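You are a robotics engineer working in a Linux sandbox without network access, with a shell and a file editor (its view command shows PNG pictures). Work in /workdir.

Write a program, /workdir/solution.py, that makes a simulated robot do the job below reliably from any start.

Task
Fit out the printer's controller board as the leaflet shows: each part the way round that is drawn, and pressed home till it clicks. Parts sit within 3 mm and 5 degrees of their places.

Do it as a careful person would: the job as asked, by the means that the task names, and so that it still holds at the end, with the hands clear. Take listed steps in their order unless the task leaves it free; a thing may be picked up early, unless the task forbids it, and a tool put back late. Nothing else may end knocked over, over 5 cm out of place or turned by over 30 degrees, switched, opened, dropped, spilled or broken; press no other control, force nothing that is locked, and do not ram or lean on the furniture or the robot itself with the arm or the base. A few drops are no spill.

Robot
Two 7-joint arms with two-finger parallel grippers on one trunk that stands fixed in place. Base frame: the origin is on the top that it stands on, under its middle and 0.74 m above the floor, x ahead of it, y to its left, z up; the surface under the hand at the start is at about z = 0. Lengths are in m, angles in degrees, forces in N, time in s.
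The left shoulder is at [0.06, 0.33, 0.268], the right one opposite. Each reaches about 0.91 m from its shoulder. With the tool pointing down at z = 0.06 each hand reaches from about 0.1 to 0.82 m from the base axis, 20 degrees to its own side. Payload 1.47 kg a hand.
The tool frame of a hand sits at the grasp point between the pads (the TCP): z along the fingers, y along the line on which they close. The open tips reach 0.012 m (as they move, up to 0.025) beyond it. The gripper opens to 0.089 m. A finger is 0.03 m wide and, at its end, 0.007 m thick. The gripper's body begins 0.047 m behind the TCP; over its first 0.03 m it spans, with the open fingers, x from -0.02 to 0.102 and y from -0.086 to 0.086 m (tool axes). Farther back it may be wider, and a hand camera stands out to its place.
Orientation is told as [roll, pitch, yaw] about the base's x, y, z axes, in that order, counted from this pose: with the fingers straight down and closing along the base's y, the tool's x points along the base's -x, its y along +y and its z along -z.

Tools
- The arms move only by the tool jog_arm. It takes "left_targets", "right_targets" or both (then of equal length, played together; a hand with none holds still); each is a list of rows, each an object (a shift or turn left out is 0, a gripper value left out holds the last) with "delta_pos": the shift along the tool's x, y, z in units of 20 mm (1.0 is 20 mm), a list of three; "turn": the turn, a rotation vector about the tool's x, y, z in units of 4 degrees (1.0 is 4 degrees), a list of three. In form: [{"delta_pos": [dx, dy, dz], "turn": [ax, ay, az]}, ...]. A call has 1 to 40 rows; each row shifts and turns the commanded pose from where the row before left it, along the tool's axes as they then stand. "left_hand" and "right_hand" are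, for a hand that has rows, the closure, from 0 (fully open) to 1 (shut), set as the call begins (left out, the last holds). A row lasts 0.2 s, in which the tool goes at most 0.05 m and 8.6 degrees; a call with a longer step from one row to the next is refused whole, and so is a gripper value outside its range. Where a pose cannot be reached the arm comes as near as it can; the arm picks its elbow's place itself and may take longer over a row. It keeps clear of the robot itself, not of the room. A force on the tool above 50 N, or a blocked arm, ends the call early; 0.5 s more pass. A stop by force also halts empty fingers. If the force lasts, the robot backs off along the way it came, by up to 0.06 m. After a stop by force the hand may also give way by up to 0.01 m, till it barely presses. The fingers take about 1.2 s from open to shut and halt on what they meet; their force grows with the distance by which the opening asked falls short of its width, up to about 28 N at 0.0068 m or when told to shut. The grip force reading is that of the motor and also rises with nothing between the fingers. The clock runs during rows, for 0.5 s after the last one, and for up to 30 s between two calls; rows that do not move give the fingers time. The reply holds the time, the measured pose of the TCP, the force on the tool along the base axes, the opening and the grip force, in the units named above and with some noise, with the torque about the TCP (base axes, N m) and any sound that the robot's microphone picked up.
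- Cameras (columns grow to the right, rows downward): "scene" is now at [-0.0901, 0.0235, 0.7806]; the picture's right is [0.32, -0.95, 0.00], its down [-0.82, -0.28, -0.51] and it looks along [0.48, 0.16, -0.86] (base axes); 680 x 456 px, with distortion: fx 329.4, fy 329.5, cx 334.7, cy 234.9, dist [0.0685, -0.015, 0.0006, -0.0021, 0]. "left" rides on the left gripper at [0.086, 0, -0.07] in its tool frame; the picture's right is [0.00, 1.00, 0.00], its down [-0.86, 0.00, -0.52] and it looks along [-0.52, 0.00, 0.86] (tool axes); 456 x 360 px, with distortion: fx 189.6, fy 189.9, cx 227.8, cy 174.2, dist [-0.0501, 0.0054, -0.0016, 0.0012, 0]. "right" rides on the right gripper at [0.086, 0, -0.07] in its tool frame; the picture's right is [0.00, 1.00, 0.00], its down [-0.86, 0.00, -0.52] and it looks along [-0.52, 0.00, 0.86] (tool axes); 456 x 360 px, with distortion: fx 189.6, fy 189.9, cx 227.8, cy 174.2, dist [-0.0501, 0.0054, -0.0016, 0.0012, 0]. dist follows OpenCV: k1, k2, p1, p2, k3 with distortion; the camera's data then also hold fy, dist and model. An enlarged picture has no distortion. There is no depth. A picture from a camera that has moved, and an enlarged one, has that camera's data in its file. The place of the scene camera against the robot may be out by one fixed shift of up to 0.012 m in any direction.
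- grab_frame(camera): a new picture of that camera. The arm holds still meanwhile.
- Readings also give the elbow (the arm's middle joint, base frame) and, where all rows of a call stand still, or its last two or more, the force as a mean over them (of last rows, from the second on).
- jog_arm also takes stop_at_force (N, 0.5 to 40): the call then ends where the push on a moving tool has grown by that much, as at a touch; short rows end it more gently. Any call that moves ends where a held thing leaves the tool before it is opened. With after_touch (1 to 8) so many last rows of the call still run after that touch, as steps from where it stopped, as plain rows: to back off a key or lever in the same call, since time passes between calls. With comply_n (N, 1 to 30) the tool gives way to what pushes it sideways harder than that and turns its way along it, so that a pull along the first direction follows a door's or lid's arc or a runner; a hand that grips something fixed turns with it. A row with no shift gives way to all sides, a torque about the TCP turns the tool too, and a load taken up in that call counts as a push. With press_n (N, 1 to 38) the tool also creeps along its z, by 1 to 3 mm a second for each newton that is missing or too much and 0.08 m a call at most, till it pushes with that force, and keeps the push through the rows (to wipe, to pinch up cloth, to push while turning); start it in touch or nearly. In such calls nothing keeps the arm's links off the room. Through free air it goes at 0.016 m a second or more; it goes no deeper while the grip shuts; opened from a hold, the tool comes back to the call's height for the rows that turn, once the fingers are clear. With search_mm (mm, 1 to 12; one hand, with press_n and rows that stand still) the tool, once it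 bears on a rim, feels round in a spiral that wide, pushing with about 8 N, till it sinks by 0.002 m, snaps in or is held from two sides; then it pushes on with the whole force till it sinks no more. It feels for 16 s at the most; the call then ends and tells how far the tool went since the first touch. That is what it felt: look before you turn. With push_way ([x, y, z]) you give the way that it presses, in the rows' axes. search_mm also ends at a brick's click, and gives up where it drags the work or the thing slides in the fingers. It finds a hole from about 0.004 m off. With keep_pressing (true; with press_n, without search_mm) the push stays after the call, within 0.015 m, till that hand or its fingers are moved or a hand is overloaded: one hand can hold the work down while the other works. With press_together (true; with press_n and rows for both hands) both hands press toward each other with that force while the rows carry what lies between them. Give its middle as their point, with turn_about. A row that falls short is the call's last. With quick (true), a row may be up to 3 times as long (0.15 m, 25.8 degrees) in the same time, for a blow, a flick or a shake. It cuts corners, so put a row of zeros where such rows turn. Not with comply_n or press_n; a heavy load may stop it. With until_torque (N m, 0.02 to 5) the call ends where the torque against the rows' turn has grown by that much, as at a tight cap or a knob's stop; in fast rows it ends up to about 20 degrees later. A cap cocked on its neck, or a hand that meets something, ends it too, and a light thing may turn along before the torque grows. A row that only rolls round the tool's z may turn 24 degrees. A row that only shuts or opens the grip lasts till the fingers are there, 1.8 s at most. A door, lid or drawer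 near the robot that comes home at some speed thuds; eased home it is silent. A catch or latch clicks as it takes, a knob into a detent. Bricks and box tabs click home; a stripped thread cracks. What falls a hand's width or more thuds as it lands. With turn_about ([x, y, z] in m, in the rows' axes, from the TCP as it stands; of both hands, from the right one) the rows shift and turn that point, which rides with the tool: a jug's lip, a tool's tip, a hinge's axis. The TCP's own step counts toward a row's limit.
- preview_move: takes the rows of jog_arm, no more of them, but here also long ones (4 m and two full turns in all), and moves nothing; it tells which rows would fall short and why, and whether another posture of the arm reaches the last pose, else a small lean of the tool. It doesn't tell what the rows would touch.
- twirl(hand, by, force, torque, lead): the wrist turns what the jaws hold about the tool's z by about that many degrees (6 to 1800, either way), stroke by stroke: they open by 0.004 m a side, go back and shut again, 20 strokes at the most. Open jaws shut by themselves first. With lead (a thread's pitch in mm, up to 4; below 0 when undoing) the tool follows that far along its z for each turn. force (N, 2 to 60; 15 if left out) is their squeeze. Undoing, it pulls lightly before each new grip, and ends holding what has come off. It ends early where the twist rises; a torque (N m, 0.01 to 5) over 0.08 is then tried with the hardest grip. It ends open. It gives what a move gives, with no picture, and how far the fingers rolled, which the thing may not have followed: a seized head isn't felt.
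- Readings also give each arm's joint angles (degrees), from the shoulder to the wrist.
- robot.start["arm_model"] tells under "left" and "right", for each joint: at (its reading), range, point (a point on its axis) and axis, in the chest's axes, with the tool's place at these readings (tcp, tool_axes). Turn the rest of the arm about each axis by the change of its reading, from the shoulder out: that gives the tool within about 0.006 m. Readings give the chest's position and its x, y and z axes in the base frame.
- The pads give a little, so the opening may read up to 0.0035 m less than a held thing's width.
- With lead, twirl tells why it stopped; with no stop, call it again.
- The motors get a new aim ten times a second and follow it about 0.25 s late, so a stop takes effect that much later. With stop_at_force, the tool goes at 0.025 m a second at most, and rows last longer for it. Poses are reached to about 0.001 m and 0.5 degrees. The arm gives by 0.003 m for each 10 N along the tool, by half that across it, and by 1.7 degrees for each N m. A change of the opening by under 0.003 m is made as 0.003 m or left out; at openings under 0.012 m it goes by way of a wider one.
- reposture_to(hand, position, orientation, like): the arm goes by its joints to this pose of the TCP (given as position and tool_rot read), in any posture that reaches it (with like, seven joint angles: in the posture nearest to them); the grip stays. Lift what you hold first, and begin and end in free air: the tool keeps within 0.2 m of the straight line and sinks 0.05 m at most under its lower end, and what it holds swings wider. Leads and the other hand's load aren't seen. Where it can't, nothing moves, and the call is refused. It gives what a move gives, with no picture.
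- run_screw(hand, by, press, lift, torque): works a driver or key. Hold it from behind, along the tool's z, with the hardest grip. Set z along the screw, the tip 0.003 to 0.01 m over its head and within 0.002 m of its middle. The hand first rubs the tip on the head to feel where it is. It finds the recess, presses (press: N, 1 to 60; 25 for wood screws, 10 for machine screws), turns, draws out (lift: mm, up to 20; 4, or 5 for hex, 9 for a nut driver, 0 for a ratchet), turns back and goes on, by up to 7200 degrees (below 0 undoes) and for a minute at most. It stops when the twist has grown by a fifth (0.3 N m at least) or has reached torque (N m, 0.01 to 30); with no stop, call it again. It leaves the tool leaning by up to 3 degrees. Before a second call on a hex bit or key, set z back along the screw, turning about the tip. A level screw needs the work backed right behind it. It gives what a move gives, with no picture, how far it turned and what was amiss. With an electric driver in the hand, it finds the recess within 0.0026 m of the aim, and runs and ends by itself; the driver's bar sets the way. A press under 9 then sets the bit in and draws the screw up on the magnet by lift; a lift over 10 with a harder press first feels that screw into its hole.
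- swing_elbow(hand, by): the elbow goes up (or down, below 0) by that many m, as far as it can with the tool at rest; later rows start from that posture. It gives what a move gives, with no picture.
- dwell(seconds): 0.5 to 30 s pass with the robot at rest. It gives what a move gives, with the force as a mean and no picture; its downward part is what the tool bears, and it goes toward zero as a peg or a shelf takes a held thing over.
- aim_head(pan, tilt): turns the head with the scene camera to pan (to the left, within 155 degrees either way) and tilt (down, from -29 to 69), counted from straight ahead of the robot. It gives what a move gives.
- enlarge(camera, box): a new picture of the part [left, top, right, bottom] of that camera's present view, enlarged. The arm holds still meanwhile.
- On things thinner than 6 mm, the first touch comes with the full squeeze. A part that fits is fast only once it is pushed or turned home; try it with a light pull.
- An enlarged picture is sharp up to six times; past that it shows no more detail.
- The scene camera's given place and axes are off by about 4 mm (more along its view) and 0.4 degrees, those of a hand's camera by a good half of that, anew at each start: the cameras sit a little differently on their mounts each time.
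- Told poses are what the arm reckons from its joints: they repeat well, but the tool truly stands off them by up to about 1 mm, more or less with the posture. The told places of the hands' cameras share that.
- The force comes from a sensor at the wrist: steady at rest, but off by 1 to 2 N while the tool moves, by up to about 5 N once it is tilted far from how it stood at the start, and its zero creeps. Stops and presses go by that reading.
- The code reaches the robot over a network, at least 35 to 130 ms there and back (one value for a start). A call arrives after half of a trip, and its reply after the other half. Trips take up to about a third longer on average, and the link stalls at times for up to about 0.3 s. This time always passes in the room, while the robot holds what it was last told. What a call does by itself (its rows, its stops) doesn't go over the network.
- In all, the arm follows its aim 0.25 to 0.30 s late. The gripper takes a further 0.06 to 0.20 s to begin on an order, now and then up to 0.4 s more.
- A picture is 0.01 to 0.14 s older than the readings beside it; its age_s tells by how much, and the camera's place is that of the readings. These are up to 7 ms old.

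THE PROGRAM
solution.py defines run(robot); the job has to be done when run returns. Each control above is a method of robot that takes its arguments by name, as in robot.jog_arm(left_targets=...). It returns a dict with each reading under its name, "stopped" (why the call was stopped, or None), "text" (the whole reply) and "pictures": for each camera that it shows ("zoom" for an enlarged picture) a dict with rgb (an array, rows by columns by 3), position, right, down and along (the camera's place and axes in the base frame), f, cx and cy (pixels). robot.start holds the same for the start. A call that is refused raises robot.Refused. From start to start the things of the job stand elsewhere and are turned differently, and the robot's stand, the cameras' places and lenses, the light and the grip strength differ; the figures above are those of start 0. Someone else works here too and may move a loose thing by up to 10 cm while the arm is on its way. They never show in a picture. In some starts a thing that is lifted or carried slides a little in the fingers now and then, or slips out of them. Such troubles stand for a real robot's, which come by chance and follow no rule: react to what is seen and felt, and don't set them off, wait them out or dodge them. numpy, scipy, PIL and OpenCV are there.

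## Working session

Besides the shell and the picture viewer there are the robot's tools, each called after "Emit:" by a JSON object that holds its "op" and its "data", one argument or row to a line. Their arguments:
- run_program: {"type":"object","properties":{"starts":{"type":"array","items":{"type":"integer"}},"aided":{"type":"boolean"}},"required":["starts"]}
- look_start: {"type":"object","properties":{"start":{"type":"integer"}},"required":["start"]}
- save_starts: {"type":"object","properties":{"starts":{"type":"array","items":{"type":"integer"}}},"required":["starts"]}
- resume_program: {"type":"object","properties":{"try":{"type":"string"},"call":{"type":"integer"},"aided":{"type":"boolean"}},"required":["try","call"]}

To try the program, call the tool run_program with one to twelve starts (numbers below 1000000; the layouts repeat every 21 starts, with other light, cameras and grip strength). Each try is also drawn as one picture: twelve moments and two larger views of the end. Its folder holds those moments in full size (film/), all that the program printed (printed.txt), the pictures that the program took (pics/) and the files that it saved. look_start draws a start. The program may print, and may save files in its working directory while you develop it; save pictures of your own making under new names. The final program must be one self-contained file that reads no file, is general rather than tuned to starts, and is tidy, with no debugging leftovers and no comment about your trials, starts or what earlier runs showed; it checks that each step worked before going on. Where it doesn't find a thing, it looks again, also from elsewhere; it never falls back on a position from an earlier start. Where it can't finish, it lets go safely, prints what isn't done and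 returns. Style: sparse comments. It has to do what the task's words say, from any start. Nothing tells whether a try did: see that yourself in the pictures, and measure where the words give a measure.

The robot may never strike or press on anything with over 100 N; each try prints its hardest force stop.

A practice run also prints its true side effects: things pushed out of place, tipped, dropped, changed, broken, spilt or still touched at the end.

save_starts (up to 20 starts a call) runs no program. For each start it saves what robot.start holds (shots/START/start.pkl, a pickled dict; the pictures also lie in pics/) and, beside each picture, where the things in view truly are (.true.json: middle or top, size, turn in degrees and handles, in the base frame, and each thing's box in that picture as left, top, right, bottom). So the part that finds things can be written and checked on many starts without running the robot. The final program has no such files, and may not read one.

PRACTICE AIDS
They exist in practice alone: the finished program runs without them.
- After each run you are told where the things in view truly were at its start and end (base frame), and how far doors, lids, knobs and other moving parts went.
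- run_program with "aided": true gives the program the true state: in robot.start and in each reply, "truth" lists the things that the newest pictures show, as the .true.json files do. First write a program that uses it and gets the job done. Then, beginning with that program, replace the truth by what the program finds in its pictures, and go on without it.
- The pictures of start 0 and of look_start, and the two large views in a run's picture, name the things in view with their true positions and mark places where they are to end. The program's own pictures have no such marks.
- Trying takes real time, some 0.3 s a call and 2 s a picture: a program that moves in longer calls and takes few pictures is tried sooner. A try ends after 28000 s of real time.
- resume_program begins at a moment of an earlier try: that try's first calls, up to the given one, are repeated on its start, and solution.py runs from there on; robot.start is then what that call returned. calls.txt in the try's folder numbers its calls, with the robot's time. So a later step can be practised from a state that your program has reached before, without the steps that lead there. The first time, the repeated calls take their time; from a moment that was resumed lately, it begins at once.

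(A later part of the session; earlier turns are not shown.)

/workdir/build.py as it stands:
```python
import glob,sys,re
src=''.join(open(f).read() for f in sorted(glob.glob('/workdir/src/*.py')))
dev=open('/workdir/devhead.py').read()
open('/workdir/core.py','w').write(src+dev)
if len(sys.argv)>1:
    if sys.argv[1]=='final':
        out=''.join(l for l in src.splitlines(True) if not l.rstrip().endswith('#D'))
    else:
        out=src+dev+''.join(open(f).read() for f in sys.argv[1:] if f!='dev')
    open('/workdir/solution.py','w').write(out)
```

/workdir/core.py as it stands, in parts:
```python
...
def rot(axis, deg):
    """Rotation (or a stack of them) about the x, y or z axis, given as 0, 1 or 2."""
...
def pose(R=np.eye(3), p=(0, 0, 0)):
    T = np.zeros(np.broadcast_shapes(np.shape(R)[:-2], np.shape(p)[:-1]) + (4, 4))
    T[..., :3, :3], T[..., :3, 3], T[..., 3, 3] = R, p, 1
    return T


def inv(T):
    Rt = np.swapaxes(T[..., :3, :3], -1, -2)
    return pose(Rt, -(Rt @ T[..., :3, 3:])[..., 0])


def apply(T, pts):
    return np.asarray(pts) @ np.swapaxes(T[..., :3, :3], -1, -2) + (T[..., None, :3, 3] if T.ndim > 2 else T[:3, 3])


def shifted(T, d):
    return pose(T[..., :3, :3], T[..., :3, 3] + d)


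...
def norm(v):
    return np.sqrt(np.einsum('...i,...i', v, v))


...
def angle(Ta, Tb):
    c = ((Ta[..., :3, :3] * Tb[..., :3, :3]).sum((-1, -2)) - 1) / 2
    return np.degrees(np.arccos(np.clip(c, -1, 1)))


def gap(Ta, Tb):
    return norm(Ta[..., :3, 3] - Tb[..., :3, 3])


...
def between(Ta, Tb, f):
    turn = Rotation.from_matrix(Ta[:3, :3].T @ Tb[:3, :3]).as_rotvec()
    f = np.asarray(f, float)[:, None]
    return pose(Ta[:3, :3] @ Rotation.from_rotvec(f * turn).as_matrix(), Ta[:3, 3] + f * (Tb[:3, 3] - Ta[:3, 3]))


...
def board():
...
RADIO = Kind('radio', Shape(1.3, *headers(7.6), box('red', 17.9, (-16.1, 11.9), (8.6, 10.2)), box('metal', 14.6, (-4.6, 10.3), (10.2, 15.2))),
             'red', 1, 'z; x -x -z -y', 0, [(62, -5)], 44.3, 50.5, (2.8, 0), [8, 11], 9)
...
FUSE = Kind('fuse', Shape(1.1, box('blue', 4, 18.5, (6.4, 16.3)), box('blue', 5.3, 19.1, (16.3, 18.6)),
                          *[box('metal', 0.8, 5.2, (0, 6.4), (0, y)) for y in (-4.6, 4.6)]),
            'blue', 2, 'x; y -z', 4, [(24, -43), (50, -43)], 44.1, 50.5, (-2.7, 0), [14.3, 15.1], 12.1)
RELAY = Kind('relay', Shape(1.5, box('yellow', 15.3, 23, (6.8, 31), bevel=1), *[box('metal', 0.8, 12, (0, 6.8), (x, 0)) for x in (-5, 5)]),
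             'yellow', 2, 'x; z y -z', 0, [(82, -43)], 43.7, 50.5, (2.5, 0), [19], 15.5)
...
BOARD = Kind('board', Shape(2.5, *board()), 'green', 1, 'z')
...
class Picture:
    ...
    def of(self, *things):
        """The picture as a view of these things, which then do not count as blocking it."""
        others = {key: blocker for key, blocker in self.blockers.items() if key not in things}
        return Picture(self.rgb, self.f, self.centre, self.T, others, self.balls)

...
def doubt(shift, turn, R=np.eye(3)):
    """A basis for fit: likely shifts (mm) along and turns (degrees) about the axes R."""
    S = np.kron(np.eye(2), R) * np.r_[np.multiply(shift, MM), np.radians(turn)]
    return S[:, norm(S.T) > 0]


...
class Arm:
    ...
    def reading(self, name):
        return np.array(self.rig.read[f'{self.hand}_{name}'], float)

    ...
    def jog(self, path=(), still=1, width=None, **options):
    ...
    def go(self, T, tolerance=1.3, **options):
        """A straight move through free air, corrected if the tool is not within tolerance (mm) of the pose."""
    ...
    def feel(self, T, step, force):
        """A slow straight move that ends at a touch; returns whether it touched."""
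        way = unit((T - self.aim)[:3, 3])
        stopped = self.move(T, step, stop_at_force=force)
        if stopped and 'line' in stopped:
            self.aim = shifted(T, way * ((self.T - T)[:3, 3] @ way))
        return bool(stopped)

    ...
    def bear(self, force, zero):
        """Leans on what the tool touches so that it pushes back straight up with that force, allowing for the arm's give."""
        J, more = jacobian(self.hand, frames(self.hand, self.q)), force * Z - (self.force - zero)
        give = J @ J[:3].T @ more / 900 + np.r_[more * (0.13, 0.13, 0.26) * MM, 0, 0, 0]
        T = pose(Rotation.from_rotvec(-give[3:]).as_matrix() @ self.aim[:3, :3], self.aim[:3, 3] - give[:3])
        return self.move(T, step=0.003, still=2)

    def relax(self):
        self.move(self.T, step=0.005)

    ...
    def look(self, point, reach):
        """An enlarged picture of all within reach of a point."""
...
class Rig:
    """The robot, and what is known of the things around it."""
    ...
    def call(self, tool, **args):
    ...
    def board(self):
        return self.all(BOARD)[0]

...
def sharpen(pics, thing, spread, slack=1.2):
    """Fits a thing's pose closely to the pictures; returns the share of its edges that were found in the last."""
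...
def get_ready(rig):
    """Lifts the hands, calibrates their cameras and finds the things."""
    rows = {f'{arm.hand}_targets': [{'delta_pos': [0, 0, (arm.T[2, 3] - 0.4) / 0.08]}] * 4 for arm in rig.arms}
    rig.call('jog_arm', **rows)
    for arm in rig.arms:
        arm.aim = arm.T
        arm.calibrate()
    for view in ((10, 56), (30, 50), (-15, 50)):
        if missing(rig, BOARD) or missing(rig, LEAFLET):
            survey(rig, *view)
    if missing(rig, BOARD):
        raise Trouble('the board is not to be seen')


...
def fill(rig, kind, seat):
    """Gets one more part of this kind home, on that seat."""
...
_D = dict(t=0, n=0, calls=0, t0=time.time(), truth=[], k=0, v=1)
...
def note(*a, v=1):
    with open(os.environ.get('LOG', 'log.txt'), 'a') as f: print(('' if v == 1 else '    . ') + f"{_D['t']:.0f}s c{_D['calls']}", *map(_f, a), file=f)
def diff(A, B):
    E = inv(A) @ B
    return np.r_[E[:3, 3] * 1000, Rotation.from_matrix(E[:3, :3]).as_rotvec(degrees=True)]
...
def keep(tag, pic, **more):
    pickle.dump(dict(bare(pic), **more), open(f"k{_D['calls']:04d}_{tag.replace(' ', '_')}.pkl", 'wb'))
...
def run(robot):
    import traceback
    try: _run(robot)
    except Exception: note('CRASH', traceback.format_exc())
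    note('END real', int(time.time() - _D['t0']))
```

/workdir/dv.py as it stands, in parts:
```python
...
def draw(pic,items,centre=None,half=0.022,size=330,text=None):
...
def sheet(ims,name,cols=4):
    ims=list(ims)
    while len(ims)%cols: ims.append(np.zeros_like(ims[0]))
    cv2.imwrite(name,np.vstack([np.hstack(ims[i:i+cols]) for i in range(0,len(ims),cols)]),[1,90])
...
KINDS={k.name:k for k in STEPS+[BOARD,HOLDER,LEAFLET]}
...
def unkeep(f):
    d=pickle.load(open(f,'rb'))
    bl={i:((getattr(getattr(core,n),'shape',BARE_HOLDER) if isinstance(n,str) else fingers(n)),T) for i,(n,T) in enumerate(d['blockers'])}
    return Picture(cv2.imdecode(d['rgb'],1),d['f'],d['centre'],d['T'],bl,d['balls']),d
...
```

```bash
cd /workdir && cat vs.py; ls runs/023_start18 | grep -E '^v' | grep -i -E 'radio|board' | sed -n 1,60p | tr '\n' ' '; ls runs/023_start18 | grep 'seat_radio' | tr '\n' ' '
```

```text
import sys,glob,cv2,numpy as np
# vs.py RUN pattern [first last] [size]
d=glob.glob(f'runs/{sys.argv[1]}')[0]; pat=sys.argv[2] if len(sys.argv)>2 else ''
fs=sorted(f for f in glob.glob(d+'/**/v*.jpg',recursive=True) if any(p in f.split('/')[-1] for p in pat.split(',')))
if len(sys.argv)>4: fs=[f for f in fs if int(sys.argv[3])<=int(f.split('/')[-1][1:4])<=int(sys.argv[4])]
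n=int(sys.argv[5]) if len(sys.argv)>5 else 260
ims=[cv2.resize(cv2.imread(f),(n,n),interpolation=cv2.INTER_AREA) for f in fs[:36]]; c=min(len(ims),1600//n)
while len(ims)%c: ims.append(np.zeros_like(ims[0]))
cv2.imwrite('tmp/a.jpg',np.vstack([np.hstack(ims[i:i+c]) for i in range(0,len(ims),c)]),[1,90]); print(len(fs))
v012_fit_board.jpg v014_fit_board.jpg v016_fit_board.jpg v026_fit_board.jpg v028_fit_board.jpg v030_fit_board.jpg v032_fit_board.jpg v035_fit_board.jpg v041_fit_board.jpg v043_fit_board.jpg v045_fit_board.jpg v055_fit_board.jpg v057_fit_board.jpg v059_fit_board.jpg v072_fit_board.jpg v074_fit_board.jpg v076_fit_board.jpg v078_fit_board.jpg v091_fit_board.jpg v093_fit_board.jpg v095_fit_board.jpg v097_fit_board.jpg v100_fit_radio.jpg v101_fit_radio.jpg v102_fit_radio.jpg v103_fit_board.jpg v104_fit_radio.jpg v105_fit_board.jpg v106_fit_radio.jpg v107_fit_board.jpg v108_fit_radio.jpg v109_fit_board.jpg v110_fit_radio.jpg v111_fit_board.jpg v112_fit_radio.jpg v113_fit_radio.jpg v114_fit_board.jpg v115_fit_radio.jpg v116_fit_board.jpg v117_fit_radio.jpg v118_fit_board.jpg v119_fit_radio.jpg v120_fit_board.jpg v121_fit_radio.jpg v122_fit_board.jpg v123_fit_radio.jpg v124_fit_radio.jpg v125_fit_board.jpg v126_fit_radio.jpg v127_fit_board.jpg v128_fit_radio.jpg v129_fit_board.jpg v130_fit_radio.jpg v131_fit_board.jpg v132_fit_radio.jpg v133_fit_board.jpg v134_fit_radio.jpg v135_fit_radio.jpg v136_fit_radio.jpg v137_fit_radio.jpg k0381_seat_radio.pkl k0384_seat_radio.pkl k0390_seat_radio.pkl k0399_seat_radio.pkl k0414_seat_radio.pkl k0417_seat_radio.pkl k0423_seat_radio.pkl k0432_seat_radio.pkl k0447_seat_radio.pkl k0450_seat_radio.pkl k0456_seat_radio.pkl k0464_seat_radio.pkl k0494_seat_radio.pkl k0497_seat_radio.pkl k0503_seat_radio.pkl k0509_seat_radio.pkl k0527_seat_radio.pkl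 k0530_seat_radio.pkl k0536_seat_radio.pkl k0542_seat_radio.pkl k0556_seat_radio.pkl k0559_seat_radio.pkl k0565_seat_radio.pkl k0571_seat_radio.pkl 
```

```bash
cd /workdir && cat > sk.py <<'E'
from dv import *
import sys
# sk.py RUN call... : seat close-ups with overlays
ims=[]
for a in sys.argv[1:]:
    run,cs=a.split(':')
    for c in cs.split(','):
        f=glob.glob(f'runs/{run}/k{int(c):04d}_seat*.pkl')[0]; pic,d=unkeep(f); K=KINDS[f.split('seat_')[1][:-4].replace('_',' ')]
        T=d['tool']@d['held']; cen=apply(d['T0']@d['seat'],(K.travel+0.004)*Z)
        ims.append(draw(pic,[],cen,0.024,520,f'{run} c{c}'))
        if os.environ.get('OV'): ims.append(draw(pic.of(*pic.blockers),[(K.shape,T),(BOARD.shape,d['T0'])],cen,0.024,520))
sheet(ims,'tmp/a.jpg',int(os.environ.get('COLS',3)))
E
python sk.py 023_start18:384,390,399 023_start17:293 023_start7:304,334
```

```text
(no output)
```

View /workdir/tmp/a.jpg

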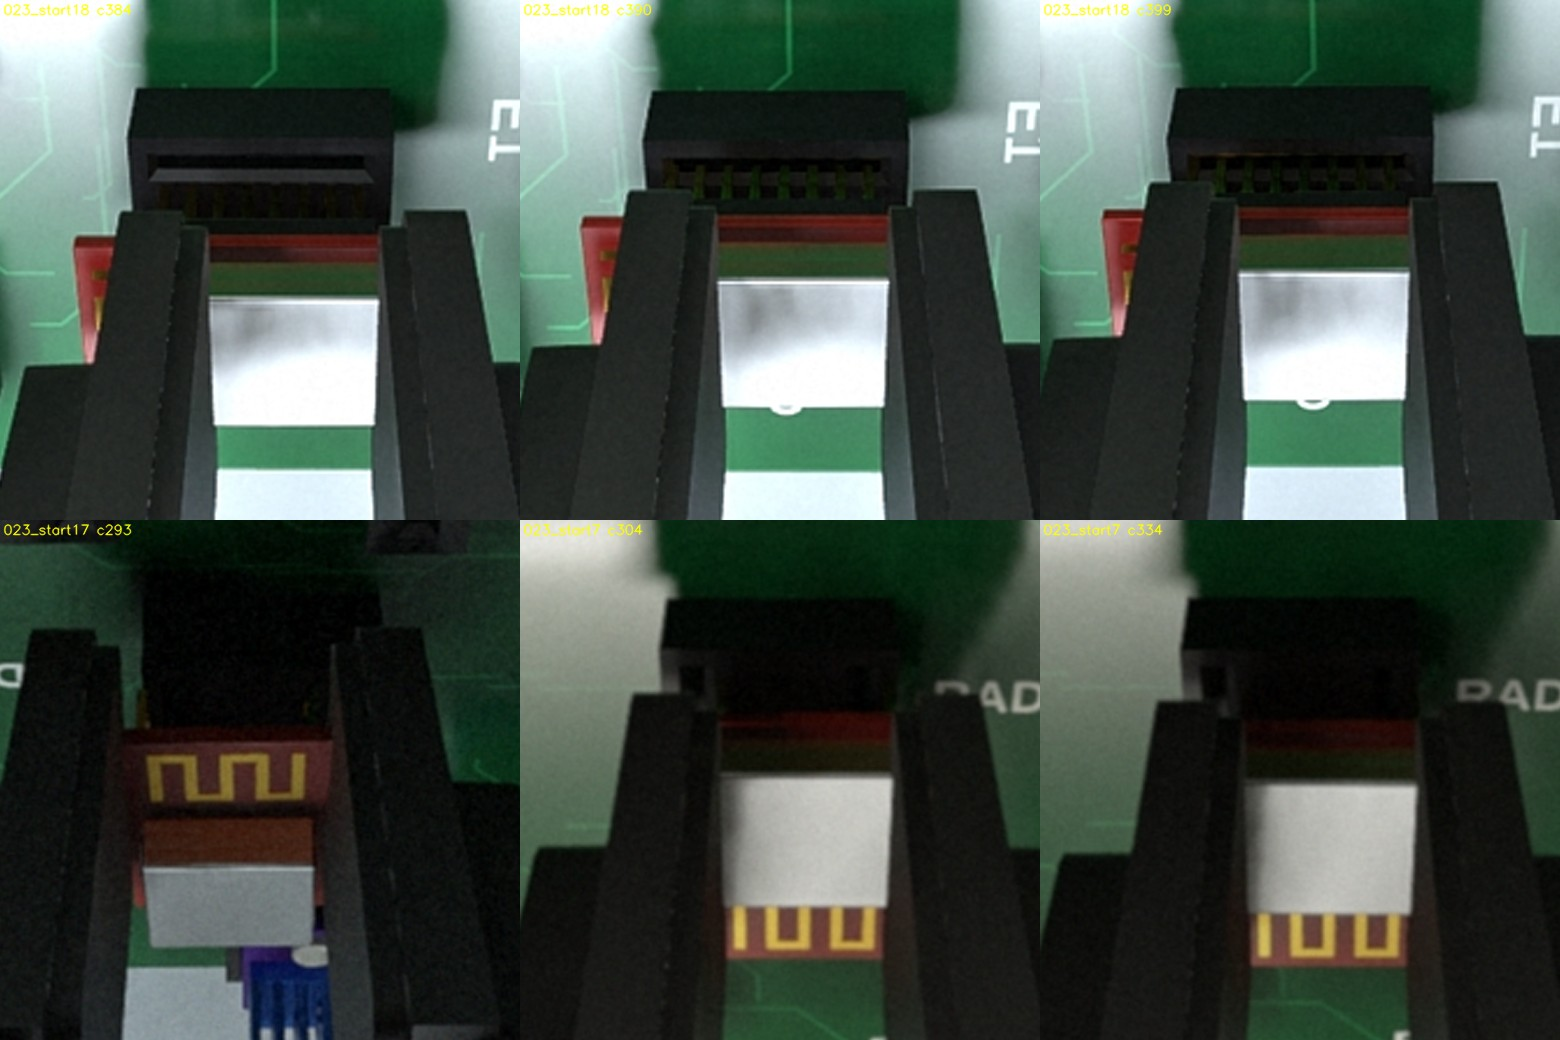

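```bash
cd /workdir && cat > st2.py <<'E'
import sys,glob,re
for f in sorted(glob.glob(f'runs/{sys.argv[1]}_*/log.txt')):
    s=f.split('start')[1].split('/')[0]; cur=None
    for l in open(f):
        m=re.match(r'\s*(\. )?(\d+)s c(\d+) (.*)',l)
        if not m: continue
        c,t=m.group(3),m.group(4)
        m=re.match(r'proud (\D+?) (-?[\d.]+) (\w+)',t)
        if m and any(a in m.group(1) for a in sys.argv[2:]): cur=f'{s}:c{c} {m.group(1)} P{m.group(2)}:'; P=float(m.group(2)); continue
        if cur is None: continue
        m=re.match(r'push (\d+) \[(.*)\] (\S+) (\d)',t)
        if m: F=list(map(float,m.group(2).split())); cur+=f' {F[2]:.0f}N({F[0]:.0f},{F[1]:.0f}) {P+float(m.group(3)):.1f}'+'*'*int(m.group(4))
        elif t.startswith(('pressed','TROUBLE')): print(cur); cur=None
E
python st2.py 023 radio relay fuse card; python st2.py 023 driver | head -4;  python st2.py 023 wide | head -2
```

```text
0:c348 radio P4.97: 12N(-1,1) 4.2 18N(3,0) 3.5 24N(2,2) 2.2 25N(8,3) -1.2*
0:c626 relay P-2.84:
1:c375 radio P4.80: 15N(-1,1) 3.9 23N(-1,-0) 3.7 2N(-1,1) -0.7*
1:c608 relay P5.62: 13N(3,1) 4.7 22N(1,1) 4.5 30N(-2,-1) 4.5 36N(0,-1) 4.4 41N(-1,-0) 4.4 46N(-0,-0) 4.4 47N(-1,0) 4.3 2N(-1,0) 4.7
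1:c621 relay P4.82: 14N(2,1) 4.6 22N(-1,-0) 4.5 32N(-1,-1) 4.5 36N(-1,-1) 4.4 42N(-1,-2) 4.4 44N(1,1) 4.4 49N(-0,-0) 4.3 2N(-1,0) 4.7
10:c361 radio P5.20: 14N(0,1) 4.8 23N(-1,1) 3.7 28N(-0,3) 2.1 36N(-1,-0) 2.0 35N(1,5) -1.4*
10:c633 relay P6.65:
15:c359 radio P12.40:
16:c417 radio P4.50: 13N(1,-2) 4.1 23N(-2,1) 4.0 18N(4,-1) 0.0*
16:c700 relay P8.04:
16:c790 relay P7.23:
16:c852 relay P4.72: 15N(-0,-1) 4.4 18N(-0,1) 0.3*
16:c911 fuse P2.79: 15N(0,-0) 2.2 19N(0,1) -1.0*
16:c1050 fuse P3.14: 12N(-0,-0) 2.8 12N(1,-2) -0.2*
17:c306 radio P2.96: 14N(0,1) 2.4 19N(0,2) -0.8*
17:c348 card P3.19: 10N(2,1) 1.1 17N(0,-2) -1.4*
17:c560 relay P4.48: 12N(1,1) 3.9 19N(2,1) 3.3 23N(3,-1) -0.6*
17:c609 fuse P4.66: 13N(-0,1) 3.0 17N(1,1) -0.3*
2:c348 radio P8.53:
5:c324 radio P3.41: 15N(1,0) 3.0 22N(0,-0) 2.1 24N(1,4) -1.1*
5:c773 relay P5.66: 14N(0,2) 5.4 20N(1,2) 3.7 24N(1,3) -0.1*
5:c910 fuse P7.38:
5:c1020 fuse P6.54:
9:c430 radio P4.20: 13N(0,1) 3.6 23N(0,1) 3.4 30N(1,0) 3.2 35N(-1,-0) 3.1 42N(1,1) 2.9 45N(-0,1) 2.6 47N(-0,-1) 2.5 4N(-1,2) 3.1
9:c442 radio P3.70: 13N(1,-0) 3.5 22N(-1,-1) 3.2 30N(1,-1) 3.2 35N(-1,-0) 3.1 41N(1,0) 2.7 43N(-1,-1) 2.7 4N(0,1) 3.5
0:c64 driver P1.69: 15N(0,0) 1.3 22N(-0,-1) 0.4*
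0:c115 driver P1.52: 16N(-0,-1) 1.1 22N(-0,-1) 0.1*
0:c171 driver P1.09: 14N(0,1) 0.7 22N(1,0) -0.2*
0:c295 driver P1.52: 14N(-1,-1) 1.1 16N(2,-2) 0.0*
0:c532 wide terminal P0.75: 15N(0,0) 0.6 24N(-0,-1) 0.3 31N(-1,-1) 0.2 35N(-1,-1) -0.9*
1:c548 wide terminal P1.18: 15N(-1,1) 1.0 22N(1,0) 0.9 28N(1,-1) 0.8 35N(-1,1) -0.4*
```

```bash
cd /workdir && OV= python sk.py 023_start1:584,590 023_start10:614 023_start16:828 023_start5:813 023_start17:667
```

```text
(no output)
```

View /workdir/tmp/a.jpg

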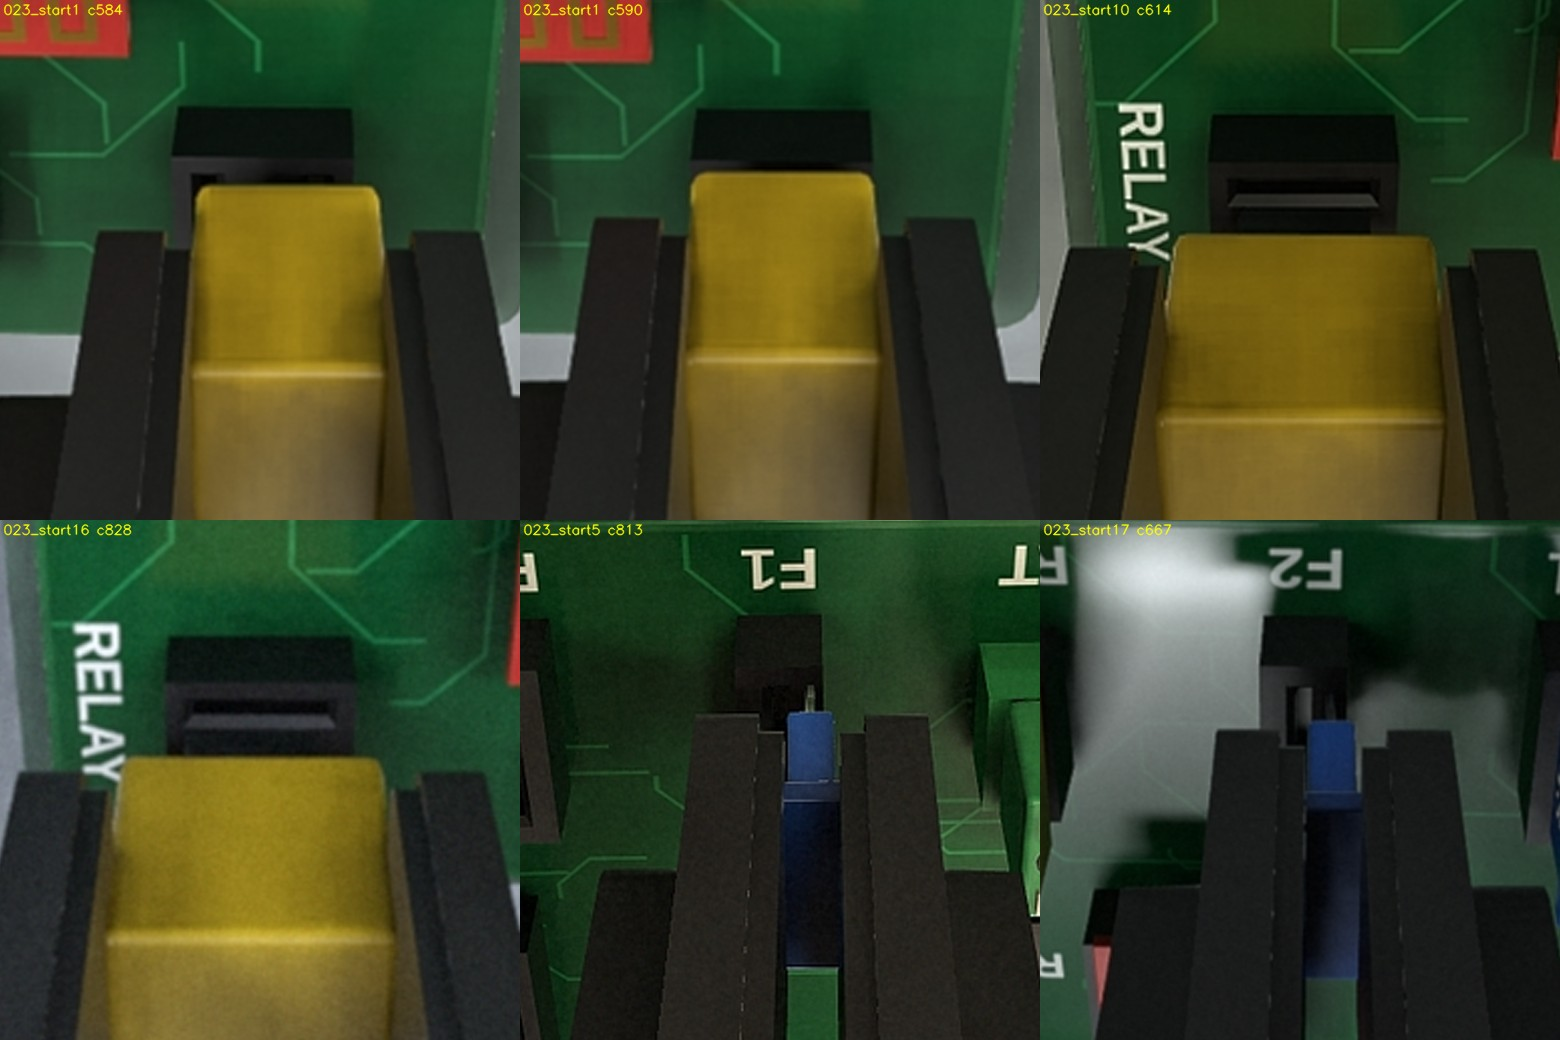

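```bash
cd /workdir && cat > x9.py <<'E'


WHO = {(0.27, 0.36): RELAY, (0.53, 0.07): RELAY, (0.41, 0.3): RELAY, (0.34, 0.28): FUSE, (0.56, 0.09): RADIO, (0.37, 0.24): RADIO, (0.17, -0.13): RADIO,
       (0.34, 0.35): RADIO, (0.28, 0.25): FUSE, (0.26, 0.17): FUSE, (0.4, 0.28): RELAY, (0.35, 0.2): FUSE}
_lower = lower


class Done(Exception):
    pass


def lower(arm, by, zero):
    rig, thing = arm.rig, arm.load
    kind = thing.kind
    seat = min((rig.board.T @ s @ kind.alike[i] for s in kind.seats for i in range(kind.turns)), key=lambda T: gap(T, thing.T) + angle(T, thing.T) / 100)
    rim = shifted(seat, kind.travel * Z)
    tz = arm.reading('torque')

    def state():
        R = rim[:3, :3].T
        return np.r_[diff(rim, thing.T), R @ (arm.force - zero), R @ (arm.reading('torque') - tz) * 1000]

    def h():
        return (thing.T - rim)[2, 3] * 1000

    moves = dict(x=pose(p=0.0016 * X), y=pose(p=0.0016 * Y), yaw=pose(rot(2, 2)), rx=pose(rot(0, 2.5)), ry=pose(rot(1, 2.5)))
    names = ['x', 'yaw', 'ry', 'y', 'rx', 'search']
    for trial in range(7):
        arm.feel(shifted(arm.aim, -0.006 * Z), 0.0008, 6)
        arm.bear(7, zero); arm.bear(7, zero)
        note('X trial', trial, 'hang', state())
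        h0 = h()
        for name in names[trial % 6:] + names[:trial % 6]:
            if h0 < -2.2: break
            if name == 'search':
                r = rig.call('jog_arm', **{f'{arm.hand}_targets': [{}] * 2}, press_n=10, search_mm=1.5)
                arm.aim = arm.T
                note('X search', state(), str(r['stopped'])[:150], r['text'][:200].replace('\n', ' '))
            else:
                base, foot = arm.aim, shifted(rim, -0.001 * Z)
                for M in (moves[name], inv(moves[name]), np.eye(4)):
                    arm.jog(between(arm.aim, foot @ M @ inv(foot) @ base, [1 / 3, 2 / 3, 1]), still=2)
                    note('X', name, state())
            arm.bear(7, zero)
            note('X after', name, 'sunk', h0 - h(), state())
            if h() < h0 - 0.9 or rig.clicks: break
        if rig.clicks: note('X click'); break
        arm.relax()
        arm.go(shifted(arm.T, 0.009 * Z), step=0.004, tolerance=3)
        pic = arm.look(apply(rim, 0.01 * Z), kind.shape.radius + 0.018)
        keep('seat ' + kind.name, pic, T0=rig.board.T, tool=arm.T, held=thing.own, seat=inv(rig.board.T) @ seat)
        before, b0 = thing.T, rig.board.T
        sharpen([pic], thing, doubt((1, 0.5, 0.05), (1, 2, 1), arm.T[:3, :3]))
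        pic.blockers[thing] = thing.shape, thing.T
        sharpen([pic], rig.board, doubt((1, 1, 0), (0, 0, 0.15)))
        rim = rig.board.T @ inv(b0) @ rim
        seat = rig.board.T @ inv(b0) @ seat
        note('X slid', diff(before, thing.T), 'board', diff(b0, rig.board.T))
        arm.go(shifted(rim, 0.002 * Z) @ inv(thing.own))
    raise Done()


def run(robot):
    import traceback
    rig = Rig(robot)
    c = np.array([x for x in robot.start['truth'] if 'board' in x['name']][0]['centre'][:2])
    kind = WHO[min(WHO, key=lambda k: norm(c - k))]
    try:
        get_ready(rig)
        fill(rig, kind, kind.seats[0])
    except Done:
        pass
    except Exception:
        note('CRASH', traceback.format_exc())
    note('END real', int(time.time() - _D['t0']))
E
python build.py x9.py
```

```text
(no output)
```

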